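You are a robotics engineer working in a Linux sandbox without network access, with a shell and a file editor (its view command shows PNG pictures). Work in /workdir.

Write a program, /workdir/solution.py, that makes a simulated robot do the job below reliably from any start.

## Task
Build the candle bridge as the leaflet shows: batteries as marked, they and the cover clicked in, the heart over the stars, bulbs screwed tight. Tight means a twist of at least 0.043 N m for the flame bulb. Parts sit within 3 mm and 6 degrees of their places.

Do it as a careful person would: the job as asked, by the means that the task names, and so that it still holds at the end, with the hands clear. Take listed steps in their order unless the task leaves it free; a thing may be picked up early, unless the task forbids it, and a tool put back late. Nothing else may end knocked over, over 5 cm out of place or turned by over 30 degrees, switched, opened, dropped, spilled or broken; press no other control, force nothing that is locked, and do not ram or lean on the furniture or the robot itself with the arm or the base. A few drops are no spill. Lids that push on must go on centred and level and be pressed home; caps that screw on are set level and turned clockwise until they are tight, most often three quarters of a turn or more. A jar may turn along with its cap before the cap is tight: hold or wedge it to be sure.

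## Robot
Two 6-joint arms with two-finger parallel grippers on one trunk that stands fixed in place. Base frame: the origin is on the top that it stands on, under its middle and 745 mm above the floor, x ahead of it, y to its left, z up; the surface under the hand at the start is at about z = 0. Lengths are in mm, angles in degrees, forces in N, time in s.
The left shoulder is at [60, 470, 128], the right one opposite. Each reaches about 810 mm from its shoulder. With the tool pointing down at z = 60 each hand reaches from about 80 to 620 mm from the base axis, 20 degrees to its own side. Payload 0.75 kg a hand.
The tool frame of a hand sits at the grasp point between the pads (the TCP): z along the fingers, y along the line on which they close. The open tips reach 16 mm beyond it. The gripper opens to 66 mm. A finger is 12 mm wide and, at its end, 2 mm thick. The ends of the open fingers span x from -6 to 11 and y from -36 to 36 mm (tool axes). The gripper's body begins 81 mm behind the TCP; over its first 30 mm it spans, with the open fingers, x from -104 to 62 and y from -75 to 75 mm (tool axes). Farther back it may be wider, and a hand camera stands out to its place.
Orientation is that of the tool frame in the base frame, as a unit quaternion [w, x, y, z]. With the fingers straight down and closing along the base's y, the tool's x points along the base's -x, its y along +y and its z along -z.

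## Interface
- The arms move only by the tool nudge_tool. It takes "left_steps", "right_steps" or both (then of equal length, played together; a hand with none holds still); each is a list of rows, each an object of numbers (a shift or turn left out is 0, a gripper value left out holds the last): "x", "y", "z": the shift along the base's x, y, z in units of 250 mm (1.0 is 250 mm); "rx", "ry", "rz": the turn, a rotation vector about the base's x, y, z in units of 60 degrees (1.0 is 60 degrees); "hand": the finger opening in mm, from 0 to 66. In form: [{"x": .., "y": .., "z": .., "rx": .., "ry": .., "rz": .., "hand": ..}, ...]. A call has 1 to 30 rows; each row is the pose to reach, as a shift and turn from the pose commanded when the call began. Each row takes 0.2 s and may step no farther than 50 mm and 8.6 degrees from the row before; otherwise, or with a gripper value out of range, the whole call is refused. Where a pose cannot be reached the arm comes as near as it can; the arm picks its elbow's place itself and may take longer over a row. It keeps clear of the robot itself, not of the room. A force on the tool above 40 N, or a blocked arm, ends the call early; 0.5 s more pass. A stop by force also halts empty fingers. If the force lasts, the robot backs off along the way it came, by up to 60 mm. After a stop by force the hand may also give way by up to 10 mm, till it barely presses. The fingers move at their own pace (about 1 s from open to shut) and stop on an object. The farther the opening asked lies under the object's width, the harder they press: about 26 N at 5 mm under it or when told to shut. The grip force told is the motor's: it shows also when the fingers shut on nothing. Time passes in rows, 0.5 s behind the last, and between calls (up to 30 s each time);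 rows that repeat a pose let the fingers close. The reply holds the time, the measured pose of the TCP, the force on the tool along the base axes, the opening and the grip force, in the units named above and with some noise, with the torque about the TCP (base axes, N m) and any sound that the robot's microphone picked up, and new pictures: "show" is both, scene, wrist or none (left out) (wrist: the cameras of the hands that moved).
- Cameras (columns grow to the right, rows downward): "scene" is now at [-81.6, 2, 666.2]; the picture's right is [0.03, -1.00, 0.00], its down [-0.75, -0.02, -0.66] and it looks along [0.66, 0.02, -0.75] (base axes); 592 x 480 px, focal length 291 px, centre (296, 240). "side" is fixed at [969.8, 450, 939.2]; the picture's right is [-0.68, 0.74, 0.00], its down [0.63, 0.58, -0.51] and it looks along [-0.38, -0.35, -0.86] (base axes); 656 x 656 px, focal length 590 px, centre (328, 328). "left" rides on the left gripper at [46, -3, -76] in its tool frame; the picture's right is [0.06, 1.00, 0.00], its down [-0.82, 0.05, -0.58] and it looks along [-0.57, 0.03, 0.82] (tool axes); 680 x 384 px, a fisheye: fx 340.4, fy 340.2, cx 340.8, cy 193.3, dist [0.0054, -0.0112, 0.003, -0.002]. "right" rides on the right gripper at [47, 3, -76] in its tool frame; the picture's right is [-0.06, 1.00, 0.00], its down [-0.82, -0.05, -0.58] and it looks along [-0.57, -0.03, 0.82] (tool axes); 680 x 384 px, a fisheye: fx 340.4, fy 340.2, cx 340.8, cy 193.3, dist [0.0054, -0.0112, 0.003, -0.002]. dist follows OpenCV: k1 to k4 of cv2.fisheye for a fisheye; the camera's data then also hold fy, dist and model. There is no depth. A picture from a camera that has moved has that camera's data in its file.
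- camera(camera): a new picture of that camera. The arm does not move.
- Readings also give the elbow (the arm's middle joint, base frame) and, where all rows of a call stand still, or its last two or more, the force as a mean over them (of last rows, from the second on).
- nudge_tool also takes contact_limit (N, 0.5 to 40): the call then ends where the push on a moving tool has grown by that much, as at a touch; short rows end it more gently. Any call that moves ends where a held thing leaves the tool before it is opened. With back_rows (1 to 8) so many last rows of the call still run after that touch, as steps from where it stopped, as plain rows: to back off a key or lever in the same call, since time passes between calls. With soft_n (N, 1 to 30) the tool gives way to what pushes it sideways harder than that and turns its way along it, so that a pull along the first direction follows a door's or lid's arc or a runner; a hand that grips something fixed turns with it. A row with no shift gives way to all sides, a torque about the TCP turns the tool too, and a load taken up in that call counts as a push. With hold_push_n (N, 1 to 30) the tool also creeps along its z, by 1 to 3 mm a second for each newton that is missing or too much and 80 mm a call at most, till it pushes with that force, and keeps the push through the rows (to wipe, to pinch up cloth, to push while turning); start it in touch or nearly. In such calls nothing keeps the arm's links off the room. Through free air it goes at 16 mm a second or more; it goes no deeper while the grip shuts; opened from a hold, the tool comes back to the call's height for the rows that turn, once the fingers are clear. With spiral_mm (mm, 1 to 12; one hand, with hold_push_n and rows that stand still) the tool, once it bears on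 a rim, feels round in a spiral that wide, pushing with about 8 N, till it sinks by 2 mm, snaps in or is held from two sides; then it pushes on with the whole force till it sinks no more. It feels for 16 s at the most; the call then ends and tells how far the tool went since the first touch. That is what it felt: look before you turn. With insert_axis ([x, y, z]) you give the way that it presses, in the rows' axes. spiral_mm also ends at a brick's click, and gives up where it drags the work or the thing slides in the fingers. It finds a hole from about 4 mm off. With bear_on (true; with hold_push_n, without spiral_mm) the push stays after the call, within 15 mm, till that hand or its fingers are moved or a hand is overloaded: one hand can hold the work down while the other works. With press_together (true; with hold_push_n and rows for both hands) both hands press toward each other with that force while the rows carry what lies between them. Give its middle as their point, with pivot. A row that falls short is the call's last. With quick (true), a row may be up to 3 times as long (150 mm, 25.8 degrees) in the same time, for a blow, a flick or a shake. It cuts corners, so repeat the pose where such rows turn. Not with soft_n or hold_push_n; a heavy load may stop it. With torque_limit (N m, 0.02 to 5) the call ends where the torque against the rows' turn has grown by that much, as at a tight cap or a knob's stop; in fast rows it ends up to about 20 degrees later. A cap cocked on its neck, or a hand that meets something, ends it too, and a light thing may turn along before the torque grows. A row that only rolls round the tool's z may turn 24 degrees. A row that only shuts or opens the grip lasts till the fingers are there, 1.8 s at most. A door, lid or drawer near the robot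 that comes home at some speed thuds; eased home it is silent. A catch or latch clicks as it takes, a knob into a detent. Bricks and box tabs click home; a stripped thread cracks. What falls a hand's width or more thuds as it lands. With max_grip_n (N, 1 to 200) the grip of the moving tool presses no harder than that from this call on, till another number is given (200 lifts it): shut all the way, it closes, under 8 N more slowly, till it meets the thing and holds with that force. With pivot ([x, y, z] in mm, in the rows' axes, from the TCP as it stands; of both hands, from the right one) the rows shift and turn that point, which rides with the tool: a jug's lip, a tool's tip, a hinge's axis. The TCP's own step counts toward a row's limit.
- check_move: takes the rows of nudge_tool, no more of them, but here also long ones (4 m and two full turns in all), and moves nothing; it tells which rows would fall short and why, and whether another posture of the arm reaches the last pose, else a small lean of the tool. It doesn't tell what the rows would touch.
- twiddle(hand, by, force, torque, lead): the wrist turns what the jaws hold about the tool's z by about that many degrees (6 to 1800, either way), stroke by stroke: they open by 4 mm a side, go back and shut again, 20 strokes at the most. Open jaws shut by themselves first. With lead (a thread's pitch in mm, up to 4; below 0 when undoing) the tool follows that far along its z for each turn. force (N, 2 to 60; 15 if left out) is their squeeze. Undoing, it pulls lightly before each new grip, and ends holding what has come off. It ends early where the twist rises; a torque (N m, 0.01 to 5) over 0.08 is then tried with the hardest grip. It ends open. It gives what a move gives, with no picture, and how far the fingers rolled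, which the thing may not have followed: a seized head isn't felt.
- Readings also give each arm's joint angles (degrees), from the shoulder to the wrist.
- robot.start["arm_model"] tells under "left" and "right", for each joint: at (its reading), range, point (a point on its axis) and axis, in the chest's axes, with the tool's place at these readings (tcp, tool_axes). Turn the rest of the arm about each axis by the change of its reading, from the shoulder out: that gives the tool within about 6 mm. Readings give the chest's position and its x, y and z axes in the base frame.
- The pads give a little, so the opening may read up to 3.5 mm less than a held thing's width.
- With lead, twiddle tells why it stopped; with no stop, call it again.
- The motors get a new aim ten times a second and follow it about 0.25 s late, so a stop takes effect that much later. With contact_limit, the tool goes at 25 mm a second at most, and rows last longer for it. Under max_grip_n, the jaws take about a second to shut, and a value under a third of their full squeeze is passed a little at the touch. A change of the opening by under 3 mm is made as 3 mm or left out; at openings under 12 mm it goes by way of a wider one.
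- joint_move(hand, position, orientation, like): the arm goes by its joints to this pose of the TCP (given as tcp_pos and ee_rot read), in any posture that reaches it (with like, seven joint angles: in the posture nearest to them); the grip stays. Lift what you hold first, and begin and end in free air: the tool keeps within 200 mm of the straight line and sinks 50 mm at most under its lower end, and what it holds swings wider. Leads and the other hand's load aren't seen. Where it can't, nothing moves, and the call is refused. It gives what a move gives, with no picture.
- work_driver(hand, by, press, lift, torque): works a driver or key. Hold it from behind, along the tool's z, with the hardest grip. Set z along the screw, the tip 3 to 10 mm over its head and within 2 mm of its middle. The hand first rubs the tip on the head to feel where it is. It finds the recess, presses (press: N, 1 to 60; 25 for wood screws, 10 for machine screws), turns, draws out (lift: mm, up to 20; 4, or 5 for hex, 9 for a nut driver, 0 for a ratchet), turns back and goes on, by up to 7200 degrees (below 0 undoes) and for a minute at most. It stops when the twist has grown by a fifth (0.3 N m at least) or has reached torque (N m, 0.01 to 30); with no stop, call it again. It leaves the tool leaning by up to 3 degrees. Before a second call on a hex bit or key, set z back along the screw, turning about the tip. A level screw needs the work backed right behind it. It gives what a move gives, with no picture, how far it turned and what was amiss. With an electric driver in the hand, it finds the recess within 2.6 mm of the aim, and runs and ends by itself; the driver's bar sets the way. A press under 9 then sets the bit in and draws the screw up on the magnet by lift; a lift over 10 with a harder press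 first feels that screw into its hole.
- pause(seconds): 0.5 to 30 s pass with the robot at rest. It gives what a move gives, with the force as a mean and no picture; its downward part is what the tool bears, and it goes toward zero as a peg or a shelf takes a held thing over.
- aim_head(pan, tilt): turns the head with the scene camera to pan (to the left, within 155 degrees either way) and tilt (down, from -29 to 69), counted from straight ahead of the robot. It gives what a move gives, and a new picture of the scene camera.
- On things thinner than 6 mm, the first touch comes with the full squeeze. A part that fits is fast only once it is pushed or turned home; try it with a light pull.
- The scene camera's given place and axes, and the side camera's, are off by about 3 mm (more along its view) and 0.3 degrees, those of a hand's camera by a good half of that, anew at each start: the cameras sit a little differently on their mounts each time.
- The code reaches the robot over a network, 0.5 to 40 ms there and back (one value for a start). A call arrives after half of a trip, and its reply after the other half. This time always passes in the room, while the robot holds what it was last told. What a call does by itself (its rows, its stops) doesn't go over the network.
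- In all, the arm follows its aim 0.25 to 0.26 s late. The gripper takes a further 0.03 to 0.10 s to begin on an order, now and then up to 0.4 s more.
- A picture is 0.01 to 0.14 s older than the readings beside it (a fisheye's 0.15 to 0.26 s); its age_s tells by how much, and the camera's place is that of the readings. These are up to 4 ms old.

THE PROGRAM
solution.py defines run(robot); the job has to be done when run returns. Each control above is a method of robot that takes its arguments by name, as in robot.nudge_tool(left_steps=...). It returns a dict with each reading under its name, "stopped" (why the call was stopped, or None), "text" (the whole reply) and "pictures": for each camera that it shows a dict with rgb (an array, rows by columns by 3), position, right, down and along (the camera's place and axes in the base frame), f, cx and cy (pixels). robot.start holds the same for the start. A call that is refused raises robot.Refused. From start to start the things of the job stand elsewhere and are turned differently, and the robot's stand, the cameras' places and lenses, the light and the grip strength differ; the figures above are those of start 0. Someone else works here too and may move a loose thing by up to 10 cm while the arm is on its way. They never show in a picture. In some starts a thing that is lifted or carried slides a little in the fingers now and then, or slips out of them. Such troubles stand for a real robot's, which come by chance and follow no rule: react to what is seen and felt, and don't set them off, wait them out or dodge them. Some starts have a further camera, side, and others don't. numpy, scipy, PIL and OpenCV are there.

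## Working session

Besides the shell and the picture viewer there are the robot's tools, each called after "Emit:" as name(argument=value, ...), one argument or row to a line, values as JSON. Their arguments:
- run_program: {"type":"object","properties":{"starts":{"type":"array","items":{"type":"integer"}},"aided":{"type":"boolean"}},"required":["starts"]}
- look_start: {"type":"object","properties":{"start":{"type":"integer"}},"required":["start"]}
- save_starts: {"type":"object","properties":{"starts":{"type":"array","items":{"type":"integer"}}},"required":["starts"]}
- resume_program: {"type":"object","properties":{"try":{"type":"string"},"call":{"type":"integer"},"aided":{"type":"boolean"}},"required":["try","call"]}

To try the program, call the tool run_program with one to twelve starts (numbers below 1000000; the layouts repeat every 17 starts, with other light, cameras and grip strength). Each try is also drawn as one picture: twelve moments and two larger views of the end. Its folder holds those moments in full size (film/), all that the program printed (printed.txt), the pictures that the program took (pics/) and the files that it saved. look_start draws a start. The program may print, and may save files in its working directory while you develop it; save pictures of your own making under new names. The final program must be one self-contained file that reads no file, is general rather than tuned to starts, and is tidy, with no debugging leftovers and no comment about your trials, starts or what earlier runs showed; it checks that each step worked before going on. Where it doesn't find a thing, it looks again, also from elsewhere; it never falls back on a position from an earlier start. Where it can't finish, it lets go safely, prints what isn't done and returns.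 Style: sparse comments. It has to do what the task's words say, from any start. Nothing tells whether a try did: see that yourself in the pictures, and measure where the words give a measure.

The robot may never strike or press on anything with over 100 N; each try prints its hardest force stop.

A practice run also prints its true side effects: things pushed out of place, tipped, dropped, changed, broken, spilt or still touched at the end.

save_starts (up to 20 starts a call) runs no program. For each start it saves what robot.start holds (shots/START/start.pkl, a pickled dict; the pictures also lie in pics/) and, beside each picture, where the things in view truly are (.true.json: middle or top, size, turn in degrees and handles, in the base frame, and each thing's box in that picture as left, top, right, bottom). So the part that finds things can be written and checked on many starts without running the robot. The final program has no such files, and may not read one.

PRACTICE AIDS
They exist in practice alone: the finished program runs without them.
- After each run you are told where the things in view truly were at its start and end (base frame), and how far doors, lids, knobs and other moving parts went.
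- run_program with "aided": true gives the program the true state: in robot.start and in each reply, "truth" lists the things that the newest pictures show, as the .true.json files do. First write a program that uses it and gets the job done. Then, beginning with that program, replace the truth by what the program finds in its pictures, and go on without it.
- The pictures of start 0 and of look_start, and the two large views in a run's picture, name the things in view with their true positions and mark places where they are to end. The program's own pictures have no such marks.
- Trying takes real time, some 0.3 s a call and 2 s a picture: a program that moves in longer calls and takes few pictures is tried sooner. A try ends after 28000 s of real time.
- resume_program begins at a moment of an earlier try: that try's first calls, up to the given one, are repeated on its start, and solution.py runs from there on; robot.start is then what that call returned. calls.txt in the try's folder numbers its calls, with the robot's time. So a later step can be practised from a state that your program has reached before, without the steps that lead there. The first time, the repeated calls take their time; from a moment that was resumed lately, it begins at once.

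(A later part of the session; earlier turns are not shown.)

```bash
cd /workdir && sed -n 286,318p src/60_steps.py; cat src/50_job.py
```

```text
            return self.plinth.pose @ place @ inv(thing.place)
        give = np.diag([2.5, 2.5, 2.5, 1.5, 1.5, 1.5])
        for stand in stands:
            self.observe(stand)
            give = self.watch(give)
        for _ in range(3):
            miss = twist_between(arm.pose, up(goal(), height))
            arm.go(up(goal(), height), 6.)
            arm.settle(up(goal(), height), .3)
            if norm(miss[:2]) < 1.5 and abs(miss[5]) < .5:
                break
            give = self.watch(give)
        return goal()

    def fit_cover(self):
        arm, plinth, cover = self.right, self.plinth, self.cover
        place = at(z=PLINTH_TOP)

        def by_tab(T, spin, tilt):
            return T @ at(z=5.5) @ downward(spin, tilt) @ TIPS
        if cover.host is None:
            self.locate(arm, cover, yaw_of(cover.pose))
            hold = self.posture(cover, place, by_tab, 24, [cover, plinth, *self.cells], 12)
            lean = self.choose(arm, (0, -6, 6, -9, 9, -12, 12, -15, 15),
                               lambda a: [leaning(hold(cover.pose), a) @ at(z=-d) for d in (0, 30)], [cover], 30)
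            self.grasp(arm, cover, hold, 30, 12, 30, lean=lean)
            cover.shape = cover_shape(ANY)
            arm.go(arm.pose @ at(z=-40), 15.)
            # Drawn away from the arch, it need not be raised over it to be turned.
            aside = max(0, self.arch.pose[1, 3] + 200 - cover.pose[1, 3])
            self.travel(arm, self.tucked(arm, shifted(arm.pose, (0, aside, max(0, 125 - arm.pose[2, 3])))))
        if cover.host is arm:
            self.bring(place, 22, BEFORE, 12.)
# ---------------------------------------------------------------- handling

PINCH = np.array([2.5, 0, 12])
PUSHES = (4, 8, 12, 16, 20, 24, 28)
SURE = .62
# For each large thing: its possible headings, and where on the bench to seek it.
LARGE = {'plinth': (range(0, 180, 4), (230, 720), (-620, 620)),
         'left tray': (range(-44, 46, 3), (230, 720), (100, 700)),
         'right tray': (range(-44, 46, 3), (230, 720), (-700, 0)),
         'leaflet': (range(-20, 21, 2), (0, 330), (-420, 420))}
# For each thing that may roll off: a frame at its middle as it lies, and its width and length.
HANDLES = {'battery': (at(), 26, 50), 'ring': (at(z=7), 36, 36), 'sleeve': (at(z=32.5) @ turn(Y * -90), 21.8, 65),
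           'bulb': (at(z=25) @ turn(Y * -90), 19.4, 50)}
LOOKOUTS = lattice((300, 440, 580), range(-585, 600, 130), [0])


def leaning(T, lean):
    """A tool pose, leant toward one of its fingers."""
    return T @ at(*PINCH) @ turn(X * lean) @ at(*-PINCH)


class Hands(Bench):
    def head_view(self, pan=0., tilt=48.):
        return View(self.robot.aim_head(pan=pan, tilt=tilt)['pictures']['scene'])

    def spot(self, kind, shape, view=None):
        """Finds one of the large things with the head camera."""
        for aim in ((0, 48), (0, 40), (15, 55), (-15, 55)):
            view = view or self.head_view(*aim)
            (T, cover), = scan(view, kind.split()[-1], *LARGE[kind])
            fit = Fit(view, shape, T @ at(x=94 * (kind == 'leaflet')), slack(10, 0, 0, 3))
            if cover > .3 and fit.good(.4):
                return fit.pose
            view = None
        raise Trouble(f'the {kind} is not in sight')

    def face(self, arm, T, eye, target):
        """Brings the camera of an open hand to a point of the frame T, looking at another."""
        pose = self.tucked(arm, vantage(arm, carry(T, eye), carry(T, target)))
        if norm(twist_between(arm.pose, pose)) > 8:
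            self.travel(arm, pose)
        if arm.opening < OPEN - 3:
            arm.fingers(OPEN)

    def overlook(self, arm, point, head, away=85.):
        """Holds the open hand over a point."""
        def pose(option):
            return at(*point) @ downward(*option[:2]) @ TIPS @ at(z=-away - option[2])
        options = [(head + swerve, tilt, more) for more in (0, 40, 80) for swerve in (0, -25, 25, arm.bearing(point) - head)
                   for tilt in TILTS[::2]]
        self.travel(arm, pose(self.choose(arm, options, lambda option: [pose(option)], opening=OPEN)))
        if arm.opening < OPEN - 3:
            arm.fingers(OPEN)

    def locate(self, arm, thing, head):
        """Measures a thing from above; if it is gone, searches for it."""
        for last in (thing.lost, True):
            if last:
                self.search(arm, thing)
            corners = carry(thing.pose, np.vstack(thing.shape.corners))
            top = np.r_[(corners.min(0) + corners.max(0))[:2] / 2, corners[:, 2].max()]
            self.overlook(arm, top + carry(turn(Z * head), -12 * X), head, 70)
            if (self.need if last else self.sight)(arm, thing, least=SURE):
                return

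    def ground(self, thing, points):
        """The height on which a thing would come to rest at each point."""
        levels = [(tray, TRAY_LONG, TRAY_WIDE, TRAY_Z) for tray in self.trays] + [(self.plinth, 336, 76, PLINTH_TOP)]
        if thing.kind == 'battery':
            levels.append((self.plinth, 184, 56, CLIPS_Z))
        heights = np.zeros(points.shape[:-1])
        for under, long, wide, height in levels:
            within = (abs(carry(inv(under.pose), points)[..., :2]) < (long / 2, wide / 2)).all(-1)
            heights = np.where(within & (under is not thing), height, heights)
        return heights

    def lose(self, thing):
        """Notes that a thing has fallen."""
        point = pos(thing.pose)
        thing.put(None, flat(*point[:2], self.ground(thing, point), yaw_of(thing.pose)) @ RESTS.get(thing.kind, at()))
        thing.lost = True

    def search(self, arm, thing):
        """Looks all round for a thing that is not where it was."""
        if thing.kind in LARGE:
            for each in self.arms:
                self.park(each)
            found = self.spot(thing.kind, self.whole(thing))
            thing.put(None, found @ turn(Z * 180 * (abs(wrap(yaw_of(found) - yaw_of(thing.pose))) > 90)), 6.)
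            return
        last, tried = pos(thing.pose), []
        for point in [last, *sorted(LOOKOUTS, key=lambda point: norm(point - last))]:
            for guess in (pos(fit.pose) for fit in self.recognise(arm, thing, point, 220, .5)):
                if all(norm(guess - other) > 25 for other in tried):
                    tried.append(guess)
                    for fit in self.recognise(arm, thing, guess, 40, .7):
                        thing.put(None, fit.pose, 6.)
                        thing.shape, thing.askew = fit.shape, True
                        return
        raise Trouble(f'the {thing.kind} is nowhere to be seen')

    def recognise(self, arm, thing, point, span, least):
        """Looks at the ground round a point; returns the fits of a small thing that may lie there, the best first."""
        if norm((point - pos(arm.base))[:2]) > 620:
            arm = self.left if point[1] > 0 else self.right
        self.park(self.other(arm))
        head, height = arm.bearing(point), self.ground(thing, point) + PATCHES[thing.kind][1]
        try:
            self.overlook(arm, carry(flat(*point[:2], height, head), (-20 - span / 6, 0, 0)), head, 60 + span / 2)
        except Trouble:
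            return []
        view, fits = arm.look(), []
        others = self.obstacles(arm, [thing], point[None], 400)
        view.blocker.add(others, inv(view.pose), edges=False)
        shapes = (cover_shape(GREY), cover_shape(ANY)) if thing.kind == 'cover' else (thing.shape,)
        for way in (way for way in RESTS if way.endswith(thing.kind)):
            long, wide = PATCHES[way][2:]
            yaws = yaw_of(thing.pose) + (np.arange(-90, 90, 10) if long > wide else np.zeros(1))
            spots = scan(view, way, yaws, *(point[:2, None] + (-span, span)), 2 + span // 70, partial(self.ground, thing))
            starts = [T @ turn(Z * spin) @ RESTS[way] @ turn(Y * pitch) for T, cover in spots if cover > .12
                      for spin, pitch in [(0, 0), *TUMBLES.get(way, ())]]
            fits += [Fit(view, shape, T, slack(10, 8, 10, 12), camera=False) for T in starts for shape in shapes]
        twins = [pos(other.pose) for other in self.things if other.kind == thing.kind and other is not thing]

        def likely(fit):
            # The marks in the bay look like batteries, and the leaflet has pictures of all parts.
            place = pos(fit.pose)
            in_bay = span < 100 and self.ground(thing, place) == CLIPS_Z
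            x, y, _ = carry(inv(self.leaflet.pose), place)
            return (fit.good(least, 45 if in_bay else 25) and (x > 0 or abs(y) > SHEET[1, 1])
                    and coloured(fit.lining(), PATCHES[thing.kind][0]).mean() > .12
                    and all(norm(place - twin) > 19 for twin in twins))
        return sorted(filter(likely, fits), key=lambda fit: fit.seen / 2 - fit.matched)

    def grasp(self, arm, thing, hold, opening, width, away, squeeze=200, lean=0.):
        """Takes a thing; hold(pose) gives the tool's pose for it."""
        def aim(away=0.):
            return leaning(hold(thing.pose), lean) @ at(z=-away)
        self.travel(arm, aim(away))
        self.need(arm, thing, least=SURE)
        arm.fingers(opening)
        arm.settle(aim(away), 1., 3.)
        arm.go(aim(4), 12.)
        arm.settle(aim(), .6, 1.2, tries=6)
        arm.fingers(0, max_grip_n=squeeze)
        if not width - 4.5 < arm.opening < width + 2 + abs(lean) / 3:
            raise Trouble(f'missed the {thing.kind}')
        # The jaws centre and square the thing; what remains of the miss is a slide and a turn between them.
        miss = inv(arm.pose) @ hold(thing.pose)
        slide = np.r_[carry(miss, PINCH) - PINCH, rotvec(miss)] * (1, 0, 1, 0, 1, 0)
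        thing.origin = thing.pose
        thing.put(arm, twisted(inv(hold(thing.pose)) @ thing.pose, slide, PINCH))
        arm.held, arm.grip, arm.span, arm.snapped = thing, thing.place, arm.opening, False

    def relay(self, taker, thing, hold):
        """Moves a thing that lies in a tight spot to open ground, where an arm has room for that hold."""
        handle, across, along = HANDLES[thing.kind]
        rest = RESTS.get('fallen ' + thing.kind, RESTS[thing.kind])

        def by_handle(T, spin, tilt, lean, shift):
            return leaning(T @ handle @ at(shift) @ downward(spin, tilt) @ at(-2.5, 0, -11.5), lean)

        def passes(T, hold):
            return [hold(T) @ at(z=-d) for d in (0, 35)]

        def serves(arm, poses, opening):
            return all(arm.reaches(T, 20) for T in poses) and self.clearance(arm, poses, [thing], opening).min() > 3
        places = sorted(lattice(range(400, 561, 25), range(-125, 226, 35), [0]), key=lambda p: norm(p - pos(thing.pose)))
        room = self.obstacles(taker, [thing], np.array(places), 100)
        spots = [flat(*place, yaw) @ rest for place in places if room.gap(place + Z * 10) > 50
                 for yaw in range(0, 360, 30)]
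        shifts = (0, 12, -12) if thing.kind in ('battery', 'sleeve') else (0,)
        grips = [(across, (0, 180), (0, 10, -10, 20, -20), shifts)] + [(along, (90, -90), (0,), (0,))] * (along < 57)
        # The fingers may reach down the sloping rim of a tray and, if need be, graze the walls of the battery bay.
        skips = [[thing, *self.trays], [thing, self.plinth]][:1 + (self.ground(thing, pos(thing.pose)) == CLIPS_Z)]
        for skip, arm, (width, spins, leans, shifts) in product(skips, (taker, self.other(taker)), grips):
            options = [partial(by_handle, spin=spin, tilt=sign * tilt, lean=lean, shift=shift)
                       for tilt, lean, shift, sign, spin in product(range(0, 49, 12), leans, shifts, (1, -1), spins)]
            try:
                grip = self.choose(arm, options, partial(passes, thing.pose), skip, width + 9)
            except OutOfReach:
                continue
            for spot in spots:
                if serves(taker, passes(spot, hold), 48) and serves(arm, passes(spot, grip), width + 12):
                    self.park(self.other(arm))
                    self.locate(arm, thing, arm.bearing(pos(thing.pose)))
                    self.grasp(arm, thing, grip, width + 9, width, 35, 15)
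                    arm.go(up(arm.pose, 30), 10.)
                    thing.origin = up(spot, -1)
                    self.set_back(arm)
                    return
        raise Trouble(f'the {thing.kind} lies where no hand gets at it')

    def play(self, arm, sizes=(2, .5, 2, 2, 3, 1.5)):
        """The twists that the held thing may take in the fingers."""
        T = arm.pose
        return lever(pos(arm.held.pose) - carry(T, PINCH)) @ np.kron(np.eye(2), T[:3, :3]) @ np.diag(sizes)

    def reseat(self, arm, T):
        """Takes in the pose at which the held thing is seen, unless the fingers could not hold it so."""
        place = inv(arm.pose) @ T
        if norm(carry(place @ inv(arm.grip), PINCH) - PINCH) > 20:
            arm.held.place = arm.grip
            raise Trouble(f'the {arm.held.kind} sits badly in the fingers')
        arm.held.place = place

    def inspect(self, arm):
        """A picture in which it is measured how the held thing sits in the fingers."""
        view, thing = arm.look(), arm.held
        fit = Fit(view, thing.shape, thing.pose, self.play(arm), camera=False)
        if not fit.good(SURE):
            wider = Fit(view, thing.shape, thing.pose, 3 * self.play(arm), camera=False)
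            fit = wider if wider.share > fit.share + .08 else fit
        if not fit.good(.45, 10):
            raise Trouble(f'the {thing.kind} sits badly in the fingers')
        self.reseat(arm, fit.pose)
        view.blocker.add(thing.shape, inv(view.pose) @ fit.pose, edges=False)
        return view

    def release(self, arm, opening, host, place):
        arm.rest()
        arm.let_go().put(host, place)
        arm.fingers(opening)

    def press(self, arm, goal, forces=PUSHES, low=-np.inf):
        """Pushes down ever harder until something snaps, or the hand stalls below a height."""
        for force in forces:
            height = arm.pose[2, 3]
            if arm.snapped or not arm.bear(up(goal, height - goal[2, 3]), force):
                return
            if height - 1 < arm.pose[2, 3] < low:
                return

    def tamp(self, arm, point, head, opening, forces, skip):
        """Presses on a point with the tips of the empty fingers."""
        def pose(tilt, height=0.):
            return at(*point) @ at(z=height) @ downward(head, tilt) @ at(-2.5 - min(tilt / 2, 4.5), 0, -17)
        tilt = self.choose(arm, TILTS, lambda t: [pose(t, z) for z in (0, 30)], skip, opening)
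        self.travel(arm, pose(tilt, 30))
        arm.fingers(opening)
        arm.go(pose(tilt, 14), 8.)
        arm.settle(pose(tilt, 12), .7, 2.)
        arm.glide(pose(tilt), 4.)
        self.press(arm, pose(tilt), forces)
        arm.rest()
        arm.go(pose(tilt, 30), 8.)

    def withdraw(self, arm):
        """Rises until the hand and its load are clear."""
        arm.rest()
        for _ in range(4):
            if self.clearance(arm, [arm.pose], [self.leaflet])[0] > 18:
                break
            arm.glide(self.tucked(arm, up(arm.pose, 24), 2), 8.)

    def recover(self):
        for thing in self.things:
            thing.doubt = max(thing.doubt, 8.)
        for arm in self.arms:
            if arm.dropped:
                self.lose(arm.dropped)
                arm.dropped = None
            if not arm.held and arm.opening < 45:
                arm.fingers(max(arm.opening, arm.span) + 6)
            self.withdraw(arm)

    def set_back(self, arm):
        """Returns what a hand holds to where it was taken from, and clears the hand."""
        if not arm.held and arm.opening < 45:
            arm.fingers(max(arm.opening, arm.span) + 6)
        self.withdraw(arm)
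        if arm.held:
            thing = arm.held
            goal = thing.origin @ inv(arm.grip)
            self.travel(arm, self.tucked(arm, up(goal, 30)))
            arm.glide(goal, 5.)
            self.release(arm, arm.span + 12, None, thing.origin)
            self.withdraw(arm)
        self.park(arm)
```

```bash
cd /workdir && cat src/45_bench.py src/35_find.py
```

```text
# ---------------------------------------------------------------- the bench: what is where, and how to get there

TIPS = at(-2.5, 0, -17)
TILTS = range(0, 46, 2)
SHEET_RIM = np.linspace(SHEET, np.roll(SHEET, 1, 0), 40).reshape(-1, 3)
WEIGHTS = {'plinth': 4.5, 'battery': .7, 'cover': .4, 'arch': 1.6}


class Thing:
    """A thing lies free, or rides at its place on a host: another thing or an arm."""

    def __init__(self, kind, shape, pose):
        self.kind, self.shape, self.weight = kind, shape, WEIGHTS.get(kind, 0.)
        self.origin, self.askew = pose, False
        self.put(None, pose, 6.)

    @property
    def pose(self):
        return self.place if self.host is None else self.host.pose @ self.place

    def put(self, host, place, doubt=3.):
        self.host, self.place, self.doubt, self.lost = host, place, doubt, False

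    def part_of(self, other):
        return self is other or isinstance(self.host, Thing) and self.host.part_of(other)


def vantage(arm, eye, target):
    """The tool's pose that puts its camera at a point, looking at another."""
    T = downward(heading(target - eye), angle_between(target - eye, -Z) - 35)
    return shifted(T, eye - pos(T @ arm.mount))


class Bench:
    def __init__(self, robot):
        self.robot = robot
        self.arms = self.left, self.right = Arm(robot, 'left'), Arm(robot, 'right')
        self.things, self.trays, self.plinth, self.leaflet = [], [], None, None

    def add(self, kind, shape, pose):
        self.things.append(Thing(kind, shape, pose))
        return self.things[-1]

    def other(self, arm):
        return self.right if arm is self.left else self.left

    # ---- getting about

    def obstacles(self, arm, skip, points, within):
        """The solids near some points, but for the arm's own and the skipped things."""
        room, other = Shape(), self.other(arm)
        if other not in skip:
            room.add(hand_shape(other.opening), other.pose)
        for thing in self.things:
            radius = np.linalg.norm(np.vstack(thing.shape.corners), axis=1).max()
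            near = np.linalg.norm(points - pos(thing.pose), axis=1).min() < radius + within
            if near and thing not in skip and thing is not arm.held:
                room.add(thing.shape, thing.pose, edges=False)
        return room

    def clearance(self, arm, poses, skip=(), opening=None, load=True):
        hulls = [arm.hull(T, opening, load) for T in poses]
        room = self.obstacles(arm, skip, np.vstack([points[::3] for points, _ in hulls]), 70)
        room.box((-2000, -2000, -50), (2000, 2000, -4))
        gaps = [(room.gap(points) - radii).min() for points, radii in hulls]
        if self.leaflet and self.leaflet not in skip:
            gaps = np.minimum(gaps, [arm.elbow_room(T, carry(self.leaflet.pose, SHEET_RIM)) for T in poses])
        return np.array(gaps)

    def tucked(self, arm, T, spare=6.):
        """T, drawn in until the arm reaches it with its elbow clear of the leaflet."""
        for more in range(0, 40, 4):
            pose = arm.within(T, spare + more)
            if not self.leaflet or arm.elbow_room(pose, carry(self.leaflet.pose, SHEET_RIM)) > 8:
                break
        return pose

    def choose(self, arm, options, poses, skip=(), opening=None, ease=20, load=False):
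        """The first option for which the arm reaches all of poses(option) with ease and keeps clear."""
        gaps = {}
        for spare, margin in ((ease, 6), (14, 6), (8, 4), (2, 1)):
            for i, option in enumerate(options):
                if all(arm.reaches(T, spare) for T in poses(option)):
                    if i not in gaps:
                        gaps[i] = self.clearance(arm, poses(option), skip, opening, load).min()
                    if gaps[i] >= margin:
                        return option
        raise OutOfReach(f'the {arm.side} arm finds no posture for it')

    def route(self, arm, goal, margin):
        """A clear way to the goal: direct, or else up, across and down."""
        start, step = arm.pose, 16 if arm.held else 30
        ends = self.clearance(arm, [start, goal])
        best = -np.inf, -np.inf, None
        for height in (0, *np.arange(min(start[2, 3], goal[2, 3]) + 30, 420, 30)):
            a, b = (self.tucked(arm, up(T, height - T[2, 3])) if height > T[2, 3] else T for T in (start, goal))
            rise, fall = ([] if A is B else line(A, B, step) for A, B in ((start, a), (b, goal)))
            poses = rise + arm.swing(a, b, 1.5 * step) + fall
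            if not all(arm.reaches(T, -4) for T in poses):
                continue
            near = [np.array([norm(pos(T) - pos(end)) for T in poses]) for end in (start, goal)]
            need = np.minimum(np.minimum(ends[0] - 1 + .15 * near[0], ends[1] - 1 + .15 * near[1]), margin)
            gaps = self.clearance(arm, poses)
            if (gaps - need).min() > best[0]:
                best = (gaps - need).min(), gaps.min(), poses
            if best[0] >= 0:
                break
        spare, gap, poses = best
        if spare < -margin / 2 and gap < 3:
            raise Trouble(f'no clear way for the {arm.side} arm')
        return poses

    def travel(self, arm, goal, margin=22.):
        if not arm.follow(self.route(arm, goal, margin)):
            raise Trouble(f'the {arm.side} arm was stopped on its way')

    def home(self, arm):
        return at(310, arm.base[1, 3] * 1.08, 300) @ downward(0)

    def park(self, arm):
        if norm(pos(arm.pose) - pos(self.home(arm))) > 30:
            self.travel(arm, self.home(arm))

    # ---- seeing

    def parts_of(self, thing):
        return [part for part in self.things if part.part_of(thing)]

    def whole(self, thing):
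        """The shape of a thing with all that rides on it."""
        shape = Shape()
        for part in self.parts_of(thing):
            shape.add(part.shape, inv(thing.pose) @ part.pose)
        return shape

    def fit(self, arm, view, shape, pose, give, skip, **options):
        """Fits a shape, minding what else stands in the camera's way."""
        own = view.blocker
        sights = np.linspace(pos(view.pose), pos(pose), 6)
        view.blocker = Shape().add(own).add(self.obstacles(arm, skip, sights, 60), inv(view.pose), edges=False)
        fit = Fit(view, shape, pose, give, **options)
        view.blocker = own
        return fit

    def sight(self, arm, thing, view=None, least=.45):
        """Fits a free thing in the arm's picture; updates its pose and the arm's calibration."""
        view = view or arm.look()
        give = slack(thing.doubt, 7, 6, 6) if thing.askew else slack(thing.doubt, .2, .05, thing.doubt / 3)
        fit = self.fit(arm, view, self.whole(thing), thing.pose, give, self.parts_of(thing))
        if not fit.good(least, 20):
            return None
        thing.put(None, arm.learn(fit) if fit.k else fit.pose)
        return fit

    def need(self, arm, thing, view=None, least=.45):
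        fit = self.sight(arm, thing, view, least)
        if fit is None:
            raise Trouble(f'the {thing.kind} is not where it was')
        return fit
# ---------------------------------------------------------------- finding things by colour

# For each thing: a colour, and the height, length and width of the patch that has it.
PATCHES = {'plinth': ('red', 30, 336, 90), 'tray': ('green', 8, 340, 250), 'leaflet': ('pale', 0, 188, 420),
           'battery': ('blue', 13, 36, 26), 'cover': ('grey', 6, 190, 60), 'arch': ('gold', 183, 16, 16),
           'ring': ('gold', 6, 34, 34), 'sleeve': ('white', 30, 30, 30), 'bulb': ('gold', 22, 24, 24),
           'fallen sleeve': ('white', 11, 65, 22), 'fallen bulb': ('gold', 10, 36, 19)}
# The pose of each small thing over the ground under its patch.
RESTS = {'battery': at(z=13), 'cover': at(z=4), 'arch': at(z=18.5), 'ring': at(), 'sleeve': at(), 'bulb': at(),
         'fallen sleeve': at(-32.5, 0, 10.9) @ turn(Y * 90), 'fallen bulb': at(-25, 0, 9.7) @ turn(Y * 90)}
# The further spins and pitches at which a fallen thing may lie.
TUMBLES = {'battery': [(180, 0), (0, 45), (180, 45), (0, -45), (180, -45), (0, -90)], 'fallen bulb': [(180, 0)]}


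def coloured(log, name):
    """Which pixels (log R, G, B) have a thing's colour."""
    warm, yellow, light = log[..., 0] - log[..., 1], log[..., 1] - log[..., 2], log.mean(-1)
    return {'red': (warm > .48) & (yellow < .62 * warm),
            'green': (warm < .01) & (yellow > .08) & (yellow < .5),
            'blue': (warm < .04) & (yellow < -.04),
            'gold': (yellow > .6) & (warm < .8 * yellow),
            'grey': (abs(warm - .07) < .08) & (abs(yellow - .08) < .11) & (light > 3.7) & (light < 4.9),
            'pale': (abs(warm - .07) < .09) & (yellow < .28) & (yellow > .03),
            'white': (abs(warm - .07) < .09) & (yellow < .28) & (yellow > .03) & (light > 4.6)}[name]


def scan(view, kind, yaws, xs, ys, count=1, ground=None, cell=4.):
    """The level poses at which a thing's patch best covers its colour, each with how well it does."""
    colour, height, long, wide = PATCHES[kind]
    points = np.stack(np.meshgrid(np.arange(*xs, cell), np.arange(*ys, cell), [height]), -1)[:, :, 0]
    if ground:
        points[..., 2] += ground(points)
    mask = coloured(view.sample(view.log, view.project(points)), colour)
    mask[mask] = view.clear(carry(inv(view.pose), points[mask]))
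    r = int(np.hypot(long, wide) / 2 / cell) + 6
    grid = np.stack(np.meshgrid(*[np.arange(-r, r + 1) * cell] * 2), -1)
    scores = []
    for yaw in yaws:
        out = (abs(grid @ turn(Z * yaw)[:2, :2]) - (long / 2, wide / 2)).max(-1)
        kernel = (out < 0) / (out < 0).sum() - .25 * ((out >= 0) & (out < 20)) / ((out >= 0) & (out < 20)).sum()
        scores.append(cv2.filter2D(mask.astype(np.float32), -1, kernel, borderType=cv2.BORDER_CONSTANT))
    scores, found = np.array(scores), []
    for _ in range(count):
        k, *i = np.unravel_index(scores.argmax(), scores.shape)
        point = points[tuple(i)]
        found.append((flat(*point - Z * height, yaws[k]), scores[k][tuple(i)]))
        scores[:, np.linalg.norm((points - point)[..., :2], axis=-1) < wide] = 0
    return found


def contrast(view, mix, T, these, those):
    """How much more of a mix of colours some points of a thing show than others."""
    tints = []
    for points in (carry(T, these), carry(T, those)):
        points = points[view.clear(carry(inv(view.pose), points))]
        if not len(points):
            raise Trouble('a marking is hidden')
        tints.append(np.median(view.sample(view.log, view.project(points)[None])[0] @ MIXES[mix]))
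    return tints[0] - tints[1]


def lattice(xs, ys, zs):
    return np.stack(np.meshgrid(xs, ys, zs), -1).reshape(-1, 3)
```

```bash
cd /workdir && cat src/40_arm.py
```

```text
# ---------------------------------------------------------------- arms

UPPER, FORE, HAND, BEND, STRETCH = 305.85, 300., 199.9, 11.227, 600.
JOINT_LOW, JOINT_HIGH = np.array([-120, -70, 14, -170, 8, -171]), np.array([120, 68, 160, 170, 123, 171])
MOUNTS = {'left': at(46.6, -2.65, -76.1) @ turn([-28.06, -26.42, 83.62]),
          'right': at(46.9, 2.45, -76.3) @ turn([-26.9, -28.45, 90.22])}
WANDER = np.array([1.2, 1.2, 1.2, .3, .3, .3])
STILL = np.array([.025, .12, .12, .08, .08, .12])
SOFTNESS = np.array([0, 12., 14., 40., 40., 0]) / 1000
OPEN = 66.
UPPER_ARM = upper_arm_shape()


def links(q):
    """Frames at the elbow, the wrist and the grasp point, from the shoulder."""
    elbow = turn(Z * q[0]) @ turn(Y * (q[1] + BEND)) @ at(z=UPPER)
    wrist = elbow @ turn(Y * (q[2] - BEND)) @ at(z=FORE)
    return elbow, wrist, wrist @ turn(Z * q[3]) @ turn(Y * q[4]) @ turn(Z * q[5]) @ at(z=HAND)


def joints(T):
    w = carry(T, -Z * HAND)
    d = np.clip(norm(w), 100, UPPER + FORE - .01)
    shoulder = angle_between(w, Z) - np.arccos((d * d + UPPER ** 2 - FORE ** 2) / (2 * d * UPPER)) / RAD - BEND
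    elbow = 180 - np.arccos((UPPER ** 2 + FORE ** 2 - d * d) / (2 * UPPER * FORE)) / RAD + BEND
    M = (turn(Z * heading(w)) @ turn(Y * (shoulder + elbow))).T @ T
    return np.array([heading(w), shoulder, elbow, heading(M[:3, 2]), angle_between(M[:3, 2], Z),
                     heading((-M[2, 0], M[2, 1]))])


def jacobian(q):
    T = links(q)[2]
    return np.array([twist_between(T, links(q + d * 1e-3)[2]) * 1e3 for d in np.eye(6)]).T


def lag(q, way, weight=0.):
    """How far each joint's command must lead it, against weight and friction, when it moves that way."""
    elbow, wrist, tool = (pos(T) @ turn(Z * q[0])[:3, 0] for T in links(q))
    out = (elbow + wrist) / 2
    up = np.array([.17, -.5, .05, .13, .12, .15])
    down = -np.array([.17, .9 + .003 * out, .85, .13, .3, .15])
    return (up + down) / 2 + way * (up - down) / 2 + weight * jacobian(q)[2] * SOFTNESS


def eased(distance, angle, step):
    """Shares of a move that eases in and out, one for each row."""
    n = int(np.ceil(1.5 * max(distance / step, angle / min(6., step / 2), 1)))
    s = np.arange(1, n + 1) / n
    return s * s * (3 - 2 * s)


def line(A, B, step=30.):
    w = twist_between(A, B)
    return [twisted(A, w * s) for s in eased(norm(w[:3]), norm(w[3:]), step)]


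def skin(low, high, gap):
    """Points on the faces of a box."""
    grid = np.stack(np.meshgrid(*[np.linspace(a, b, int((b - a) / gap) + 2) for a, b in zip(low, high)]), -1)
    return grid[((grid == low) | (grid == high)).any(-1)]


BODY = [((-22, -76, -104), (22, 76, -78)), ((22, -13, -97), (63, 13, -75)), ((-106, -30, -148), (-30, 30, -100))]
BODY_POINTS = np.vstack([skin(*box, gap) for box, gap in zip(BODY, (13, 13, 20))])


def hand_shape(opening):
    s = finger_shape(opening).box((-38, -38, -240), (38, 38, -100))
    for box in BODY:
        s.box(*box)
    return s


def hand_points(opening):
    """Points on the hull of the gripper, in the tool frame."""
    slices = np.vstack(finger_shape(opening).corners).reshape(-1, 2, 4, 3)
    rims = np.concatenate([slices, (slices + slices[:, :, [1, 3, 0, 2]]) / 2], 2)
    return np.vstack([BODY_POINTS, np.linspace(rims[:, 0], rims[:, 1], 3, endpoint=False).reshape(-1, 3)])


class Arm:
    """One arm. Poses given to it and taken from it are true ones: it learns its own errors from its camera."""

    def __init__(self, robot, side):
        self.robot, self.side = robot, side
        start = robot.start
        self.base = at(*np.add(start['arm_model'][side]['point'][1], np.round(start['chest position'])))
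        self.mirror = np.array([-1, 1, 1, -1, 1, -1]) if side == 'left' else np.ones(6)
        # Joint offsets, the camera's place on its mount, and a twist for what these leave unexplained nearby.
        self.errors = np.zeros(18)
        self.covariance = np.diag(np.r_[1.5, 1.2, 1.5, 3, 2.5, 2.5, 1.6, 1.6, 1.6, .15, .15, .15, WANDER] ** 2)
        self.q = self.command = self.held = self.grip = self.dropped = self.stopped = self.view = None
        self.span, self.snapped = 0., False
        self.take(start)
        self.rest()

    # ---- state

    def take(self, reply):
        w, x, y, z = reply[self.side + '_ee_rot']
        T = at(*reply[self.side + '_tcp_pos'])
        T[:3, :3] = Rotation.from_quat([x, y, z, w]).as_matrix()
        q = np.delete(reply[self.side + '_joint angles'], 2) * self.mirror
        sureness = np.array([.5, .5, .5, .9, .9, .9])
        J, miss = jacobian(q) * sureness[:, None], twist_between(self.base @ links(q)[2], T) * sureness
        q = q + np.linalg.solve(J.T @ J + np.eye(6), J.T @ miss)
        if self.q is not None:
            w = twist_between(links(self.q)[2], links(q)[2])
            keep = np.r_[np.ones(12), np.full(6, np.exp(-(norm(w[:3]) + 2 * norm(w[3:])) / 400))]
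            self.errors *= keep
            self.covariance *= np.outer(keep, keep)
            self.covariance[12:, 12:] += np.diag(WANDER ** 2 * (1.01 - keep[12:] ** 2))
        self.q, self.reply, self.opening = q, reply, reply[self.side + '_opening']
        self.snapped |= any(sound in str(reply.get('heard')) for sound in ('snap', 'click'))

    def _tool(self, errors):
        return twisted(self.base @ links(self.q + errors[:6])[2], errors[12:])

    def _camera(self, errors):
        return self._tool(errors) @ twisted(MOUNTS[self.side], errors[6:12])

    @property
    def pose(self):
        return self._tool(self.errors)

    @property
    def mount(self):
        return twisted(MOUNTS[self.side], self.errors[6:12])

    @property
    def weight(self):
        return self.held.weight if self.held else 0.

    @property
    def twist(self):
        """The torque with which the roll joint turns clockwise, its own friction included."""
        return -float(self.pose[:3, 2] @ self.reply[self.side + '_torque'])

    def bearing(self, point):
        return heading(point - pos(self.base))

    def joints_for(self, T):
        return joints(inv(self.base) @ twisted(T, -self.errors[12:])) - self.errors[:6]

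    def stretch(self, T):
        """The distance from shoulder to wrist, as the motors would read it, or in truth if that is more."""
        true = norm(carry(T, -Z * HAND) - pos(self.base))
        return max(true, norm(pos(links(self.joints_for(T))[1])))

    def reaches(self, T, spare=0.):
        q, play = self.joints_for(T), max(-spare / 2, 0)
        return (self.stretch(T) <= STRETCH - spare
                and bool(np.all((q > JOINT_LOW - play) & (q < JOINT_HIGH + play))))

    def within(self, T, spare=6.):
        """T, drawn toward the shoulder and turned as far as the joints require."""
        for _ in range(6):
            over = self.stretch(T) - STRETCH + spare
            if over > 0:
                T = shifted(T, unit((pos(self.base) - carry(T, -Z * HAND)) * (1, 1, 0)) * (over + .5))
        q = self.joints_for(T)
        return T @ inv(links(q)[2]) @ links(np.clip(q, JOINT_LOW + 1, JOINT_HIGH - 1))[2]

    def hull(self, T, opening=None, load=True):
        """Centres and radii of balls that stand for the forearm, the gripper and what it holds."""
        elbow, wrist, _ = (pos(self.base @ frame) for frame in links(joints(inv(self.base) @ T)))
        arm = np.vstack([np.linspace(elbow, wrist, 8), np.linspace(wrist, carry(T, -Z * 135), 3)[1:]])
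        hand = hand_points(self.opening if opening is None else opening)
        if self.held and load:
            hand = np.vstack([hand, carry(self.held.place, np.vstack(self.held.shape.corners))])
        return np.vstack([arm, carry(T, hand)]), np.r_[np.full(len(arm), 38.), np.zeros(len(hand))]

    def elbow_room(self, T, points):
        q = joints(inv(self.base) @ T)
        return UPPER_ARM.gap(carry(inv(self.base @ turn(Z * q[0]) @ turn(Y * q[1])), points)).min()

    # ---- seeing

    def look(self):
        picture = self.robot.camera(camera=self.side)['pictures'][self.side]
        view = View(picture)
        view.pose, self.view = self._camera(self.errors), view
        view.blocker = Shape().add(finger_shape(self.opening), inv(self.mount))
        view.slopes_of_camera = np.array([twist_between(view.pose, self._camera(self.errors + d * 1e-3)) * 1e3
                                          for d in np.eye(18)]).T
        J = view.slopes_of_camera
        view.doubt = np.linalg.cholesky(J @ self.covariance @ J.T + np.diag([.2, .2, .2, .06, .06, .06]) ** 2)
        return view

    def learn(self, fit):
        """Takes in what a fit has shown about the camera's pose."""
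        view = fit.view
        after = np.linalg.inv(np.eye(len(fit.z)) + fit.information)[:6, :6]
        gain = self.covariance @ view.slopes_of_camera.T @ np.linalg.inv(view.doubt.T)
        self.errors = self.errors + gain @ fit.z[:6]
        self.covariance = self.covariance - gain @ (np.eye(6) - after) @ gain.T
        view.pose, view.doubt = self._camera(self.errors), np.zeros((6, 0))
        return view.pose @ inv(fit.camera) @ fit.pose

    def find_fingertips(self):
        """Measures where the camera sits on the hand, from the open fingers in its picture."""
        view = self.look()
        view.pose, view.blocker = self.mount, Shape()
        view.doubt = np.linalg.cholesky(self.covariance[6:12, 6:12])
        fit = Fit(view, fingertip_shape(self.opening), np.eye(4), np.zeros((6, 0)))
        if fit.good(.75):
            view.slopes_of_camera = np.eye(18)[6:12]
            self.learn(fit)

    # ---- moving

    def _rows(self, commands, hand):
        rows, last = [], self.command
        for command in commands:
            w = twist_between(last, command)
            n = int(np.ceil(max(norm(w[:3]) / 48, norm(w[3:]) / 8.3, 1e-6)))
            rows += [twisted(last, w * (k + 1) / n) for k in range(n)]
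            last = command
        for i in range(0, len(rows), 20 if len(rows) > 30 else 30):
            part = rows[i:i + (20 if len(rows) > 30 else 30)]
            steps = [dict(zip(('x', 'y', 'z', 'rx', 'ry', 'rz'),
                              map(float, twist_between(self.command, row) / (250, 250, 250, 60, 60, 60))))
                     for row in part]
            yield part[-1], [dict(step, hand=float(hand)) for step in steps] if hand is not None else steps

    def _lead(self, q, way):
        return self.base @ links(q + lag(q, way, self.weight))[2]

    def rest(self):
        """Lets the arm rest where it is, with no push. This also makes its command known again."""
        self.command = self._lead(self.q, 0)
        x, y, z, w = Rotation.from_matrix(self.command[:3, :3]).as_quat().tolist()
        self.take(self.robot.joint_move(hand=self.side, position=pos(self.command).tolist(), orientation=[w, x, y, z],
                                        like=list(self.reply[self.side + '_joint angles'])))

    def send(self, commands, hand=None, **options):
        """Plays raw commands; tells whether they ran to their end."""
        for end, steps in self._rows(commands, hand):
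            self.take(self.robot.nudge_tool(**{self.side + '_steps': steps}, **options))
            self.stopped = self.reply['stopped']
            if self.stopped:
                self.rest()
            else:
                self.command = end
            if hand is None and self.held and (self.opening < self.span - 3 or 'left the' in (self.stopped or '')):
                self.dropped = self.let_go()
                raise Trouble(f'the {self.dropped.kind} slipped out')
            if self.stopped:
                return False
        return True

    def follow(self, poses):
        """Passes through the poses, one a row, each joint led by its lag; the move may end in touch."""
        commands, last, way = [], self.q, np.zeros(6)
        for q in map(self.joints_for, poses):
            moves = abs(q - last) > STILL
            way, last = np.where(moves, np.sign(q - last), way), np.where(moves, q, last)
            commands.append(self._lead(q, way))
        return self.send(commands + commands[-1:] * 2)

    def glide(self, goal, step):
        return self.follow(line(self.pose, goal, step))

    def go(self, goal, step=30.):
        """A straight move through free air."""
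        if not self.glide(goal, step):
            raise Trouble(f'the {self.side} arm was stopped on its way')

    def swing(self, A, B, step):
        """Poses from A to B with all joints turning evenly."""
        a, b = (joints(inv(self.base) @ T) for T in (A, B))
        return [self.base @ links(a + s * (b - a))[2] for s in eased(norm(pos(B) - pos(A)), abs(b - a).max(), step)]

    def settle(self, T, across=.4, upright=1.5, tries=10):
        """Homes in on T through free air; joints that are in place are left idle in their play."""
        goal = self.joints_for(T)
        for _ in range(tries):
            miss = twist_between(self.pose, T)
            if norm(miss[:2]) < across and abs(miss[2]) < upright and norm(miss[3:]) < across + .15:
                return True
            need = goal - self.q
            way = np.sign(need) * (abs(need) > STILL)
            lead = joints(inv(self.base) @ self.command) - self.q
            edge = lag(goal, .85 * way, self.weight)
            lead = edge + way * np.clip(way * (lead - edge), 0, .5)
            if not self.send([self.base @ links(np.where(way, goal, self.q) + lead)[2]] * 3):
                raise Trouble(f'the {self.side} arm was stopped on its way')
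        return False

    def bear(self, T, force, rows=3):
        """Pushes straight down with about that force from T, or falls through to where the push is spent."""
        q = self.joints_for(T)
        way = np.sign(np.linalg.lstsq(jacobian(q), -np.eye(6)[2], rcond=None)[0]) * (0, 1, 1, 0, 1, 0)
        goal = self.base @ links(q + lag(q, way, self.weight - force))[2]
        return self.send(line(self.command, goal, 8.) + [goal] * rows)

    def roll(self, angle):
        """Turns the last joint alone, clockwise for a hand that points down."""
        parts = int(abs(angle) // 90) + 1
        return self.send([self.command @ turn(Z * angle * min(k + 1, parts) / parts) for k in range(parts + 1)])

    def fingers(self, opening, **options):
        self.send([self.command] * 3, opening, **options)

    def let_go(self):
        thing, self.held = self.held, None
        thing.put(None, thing.pose)
        return thing
```

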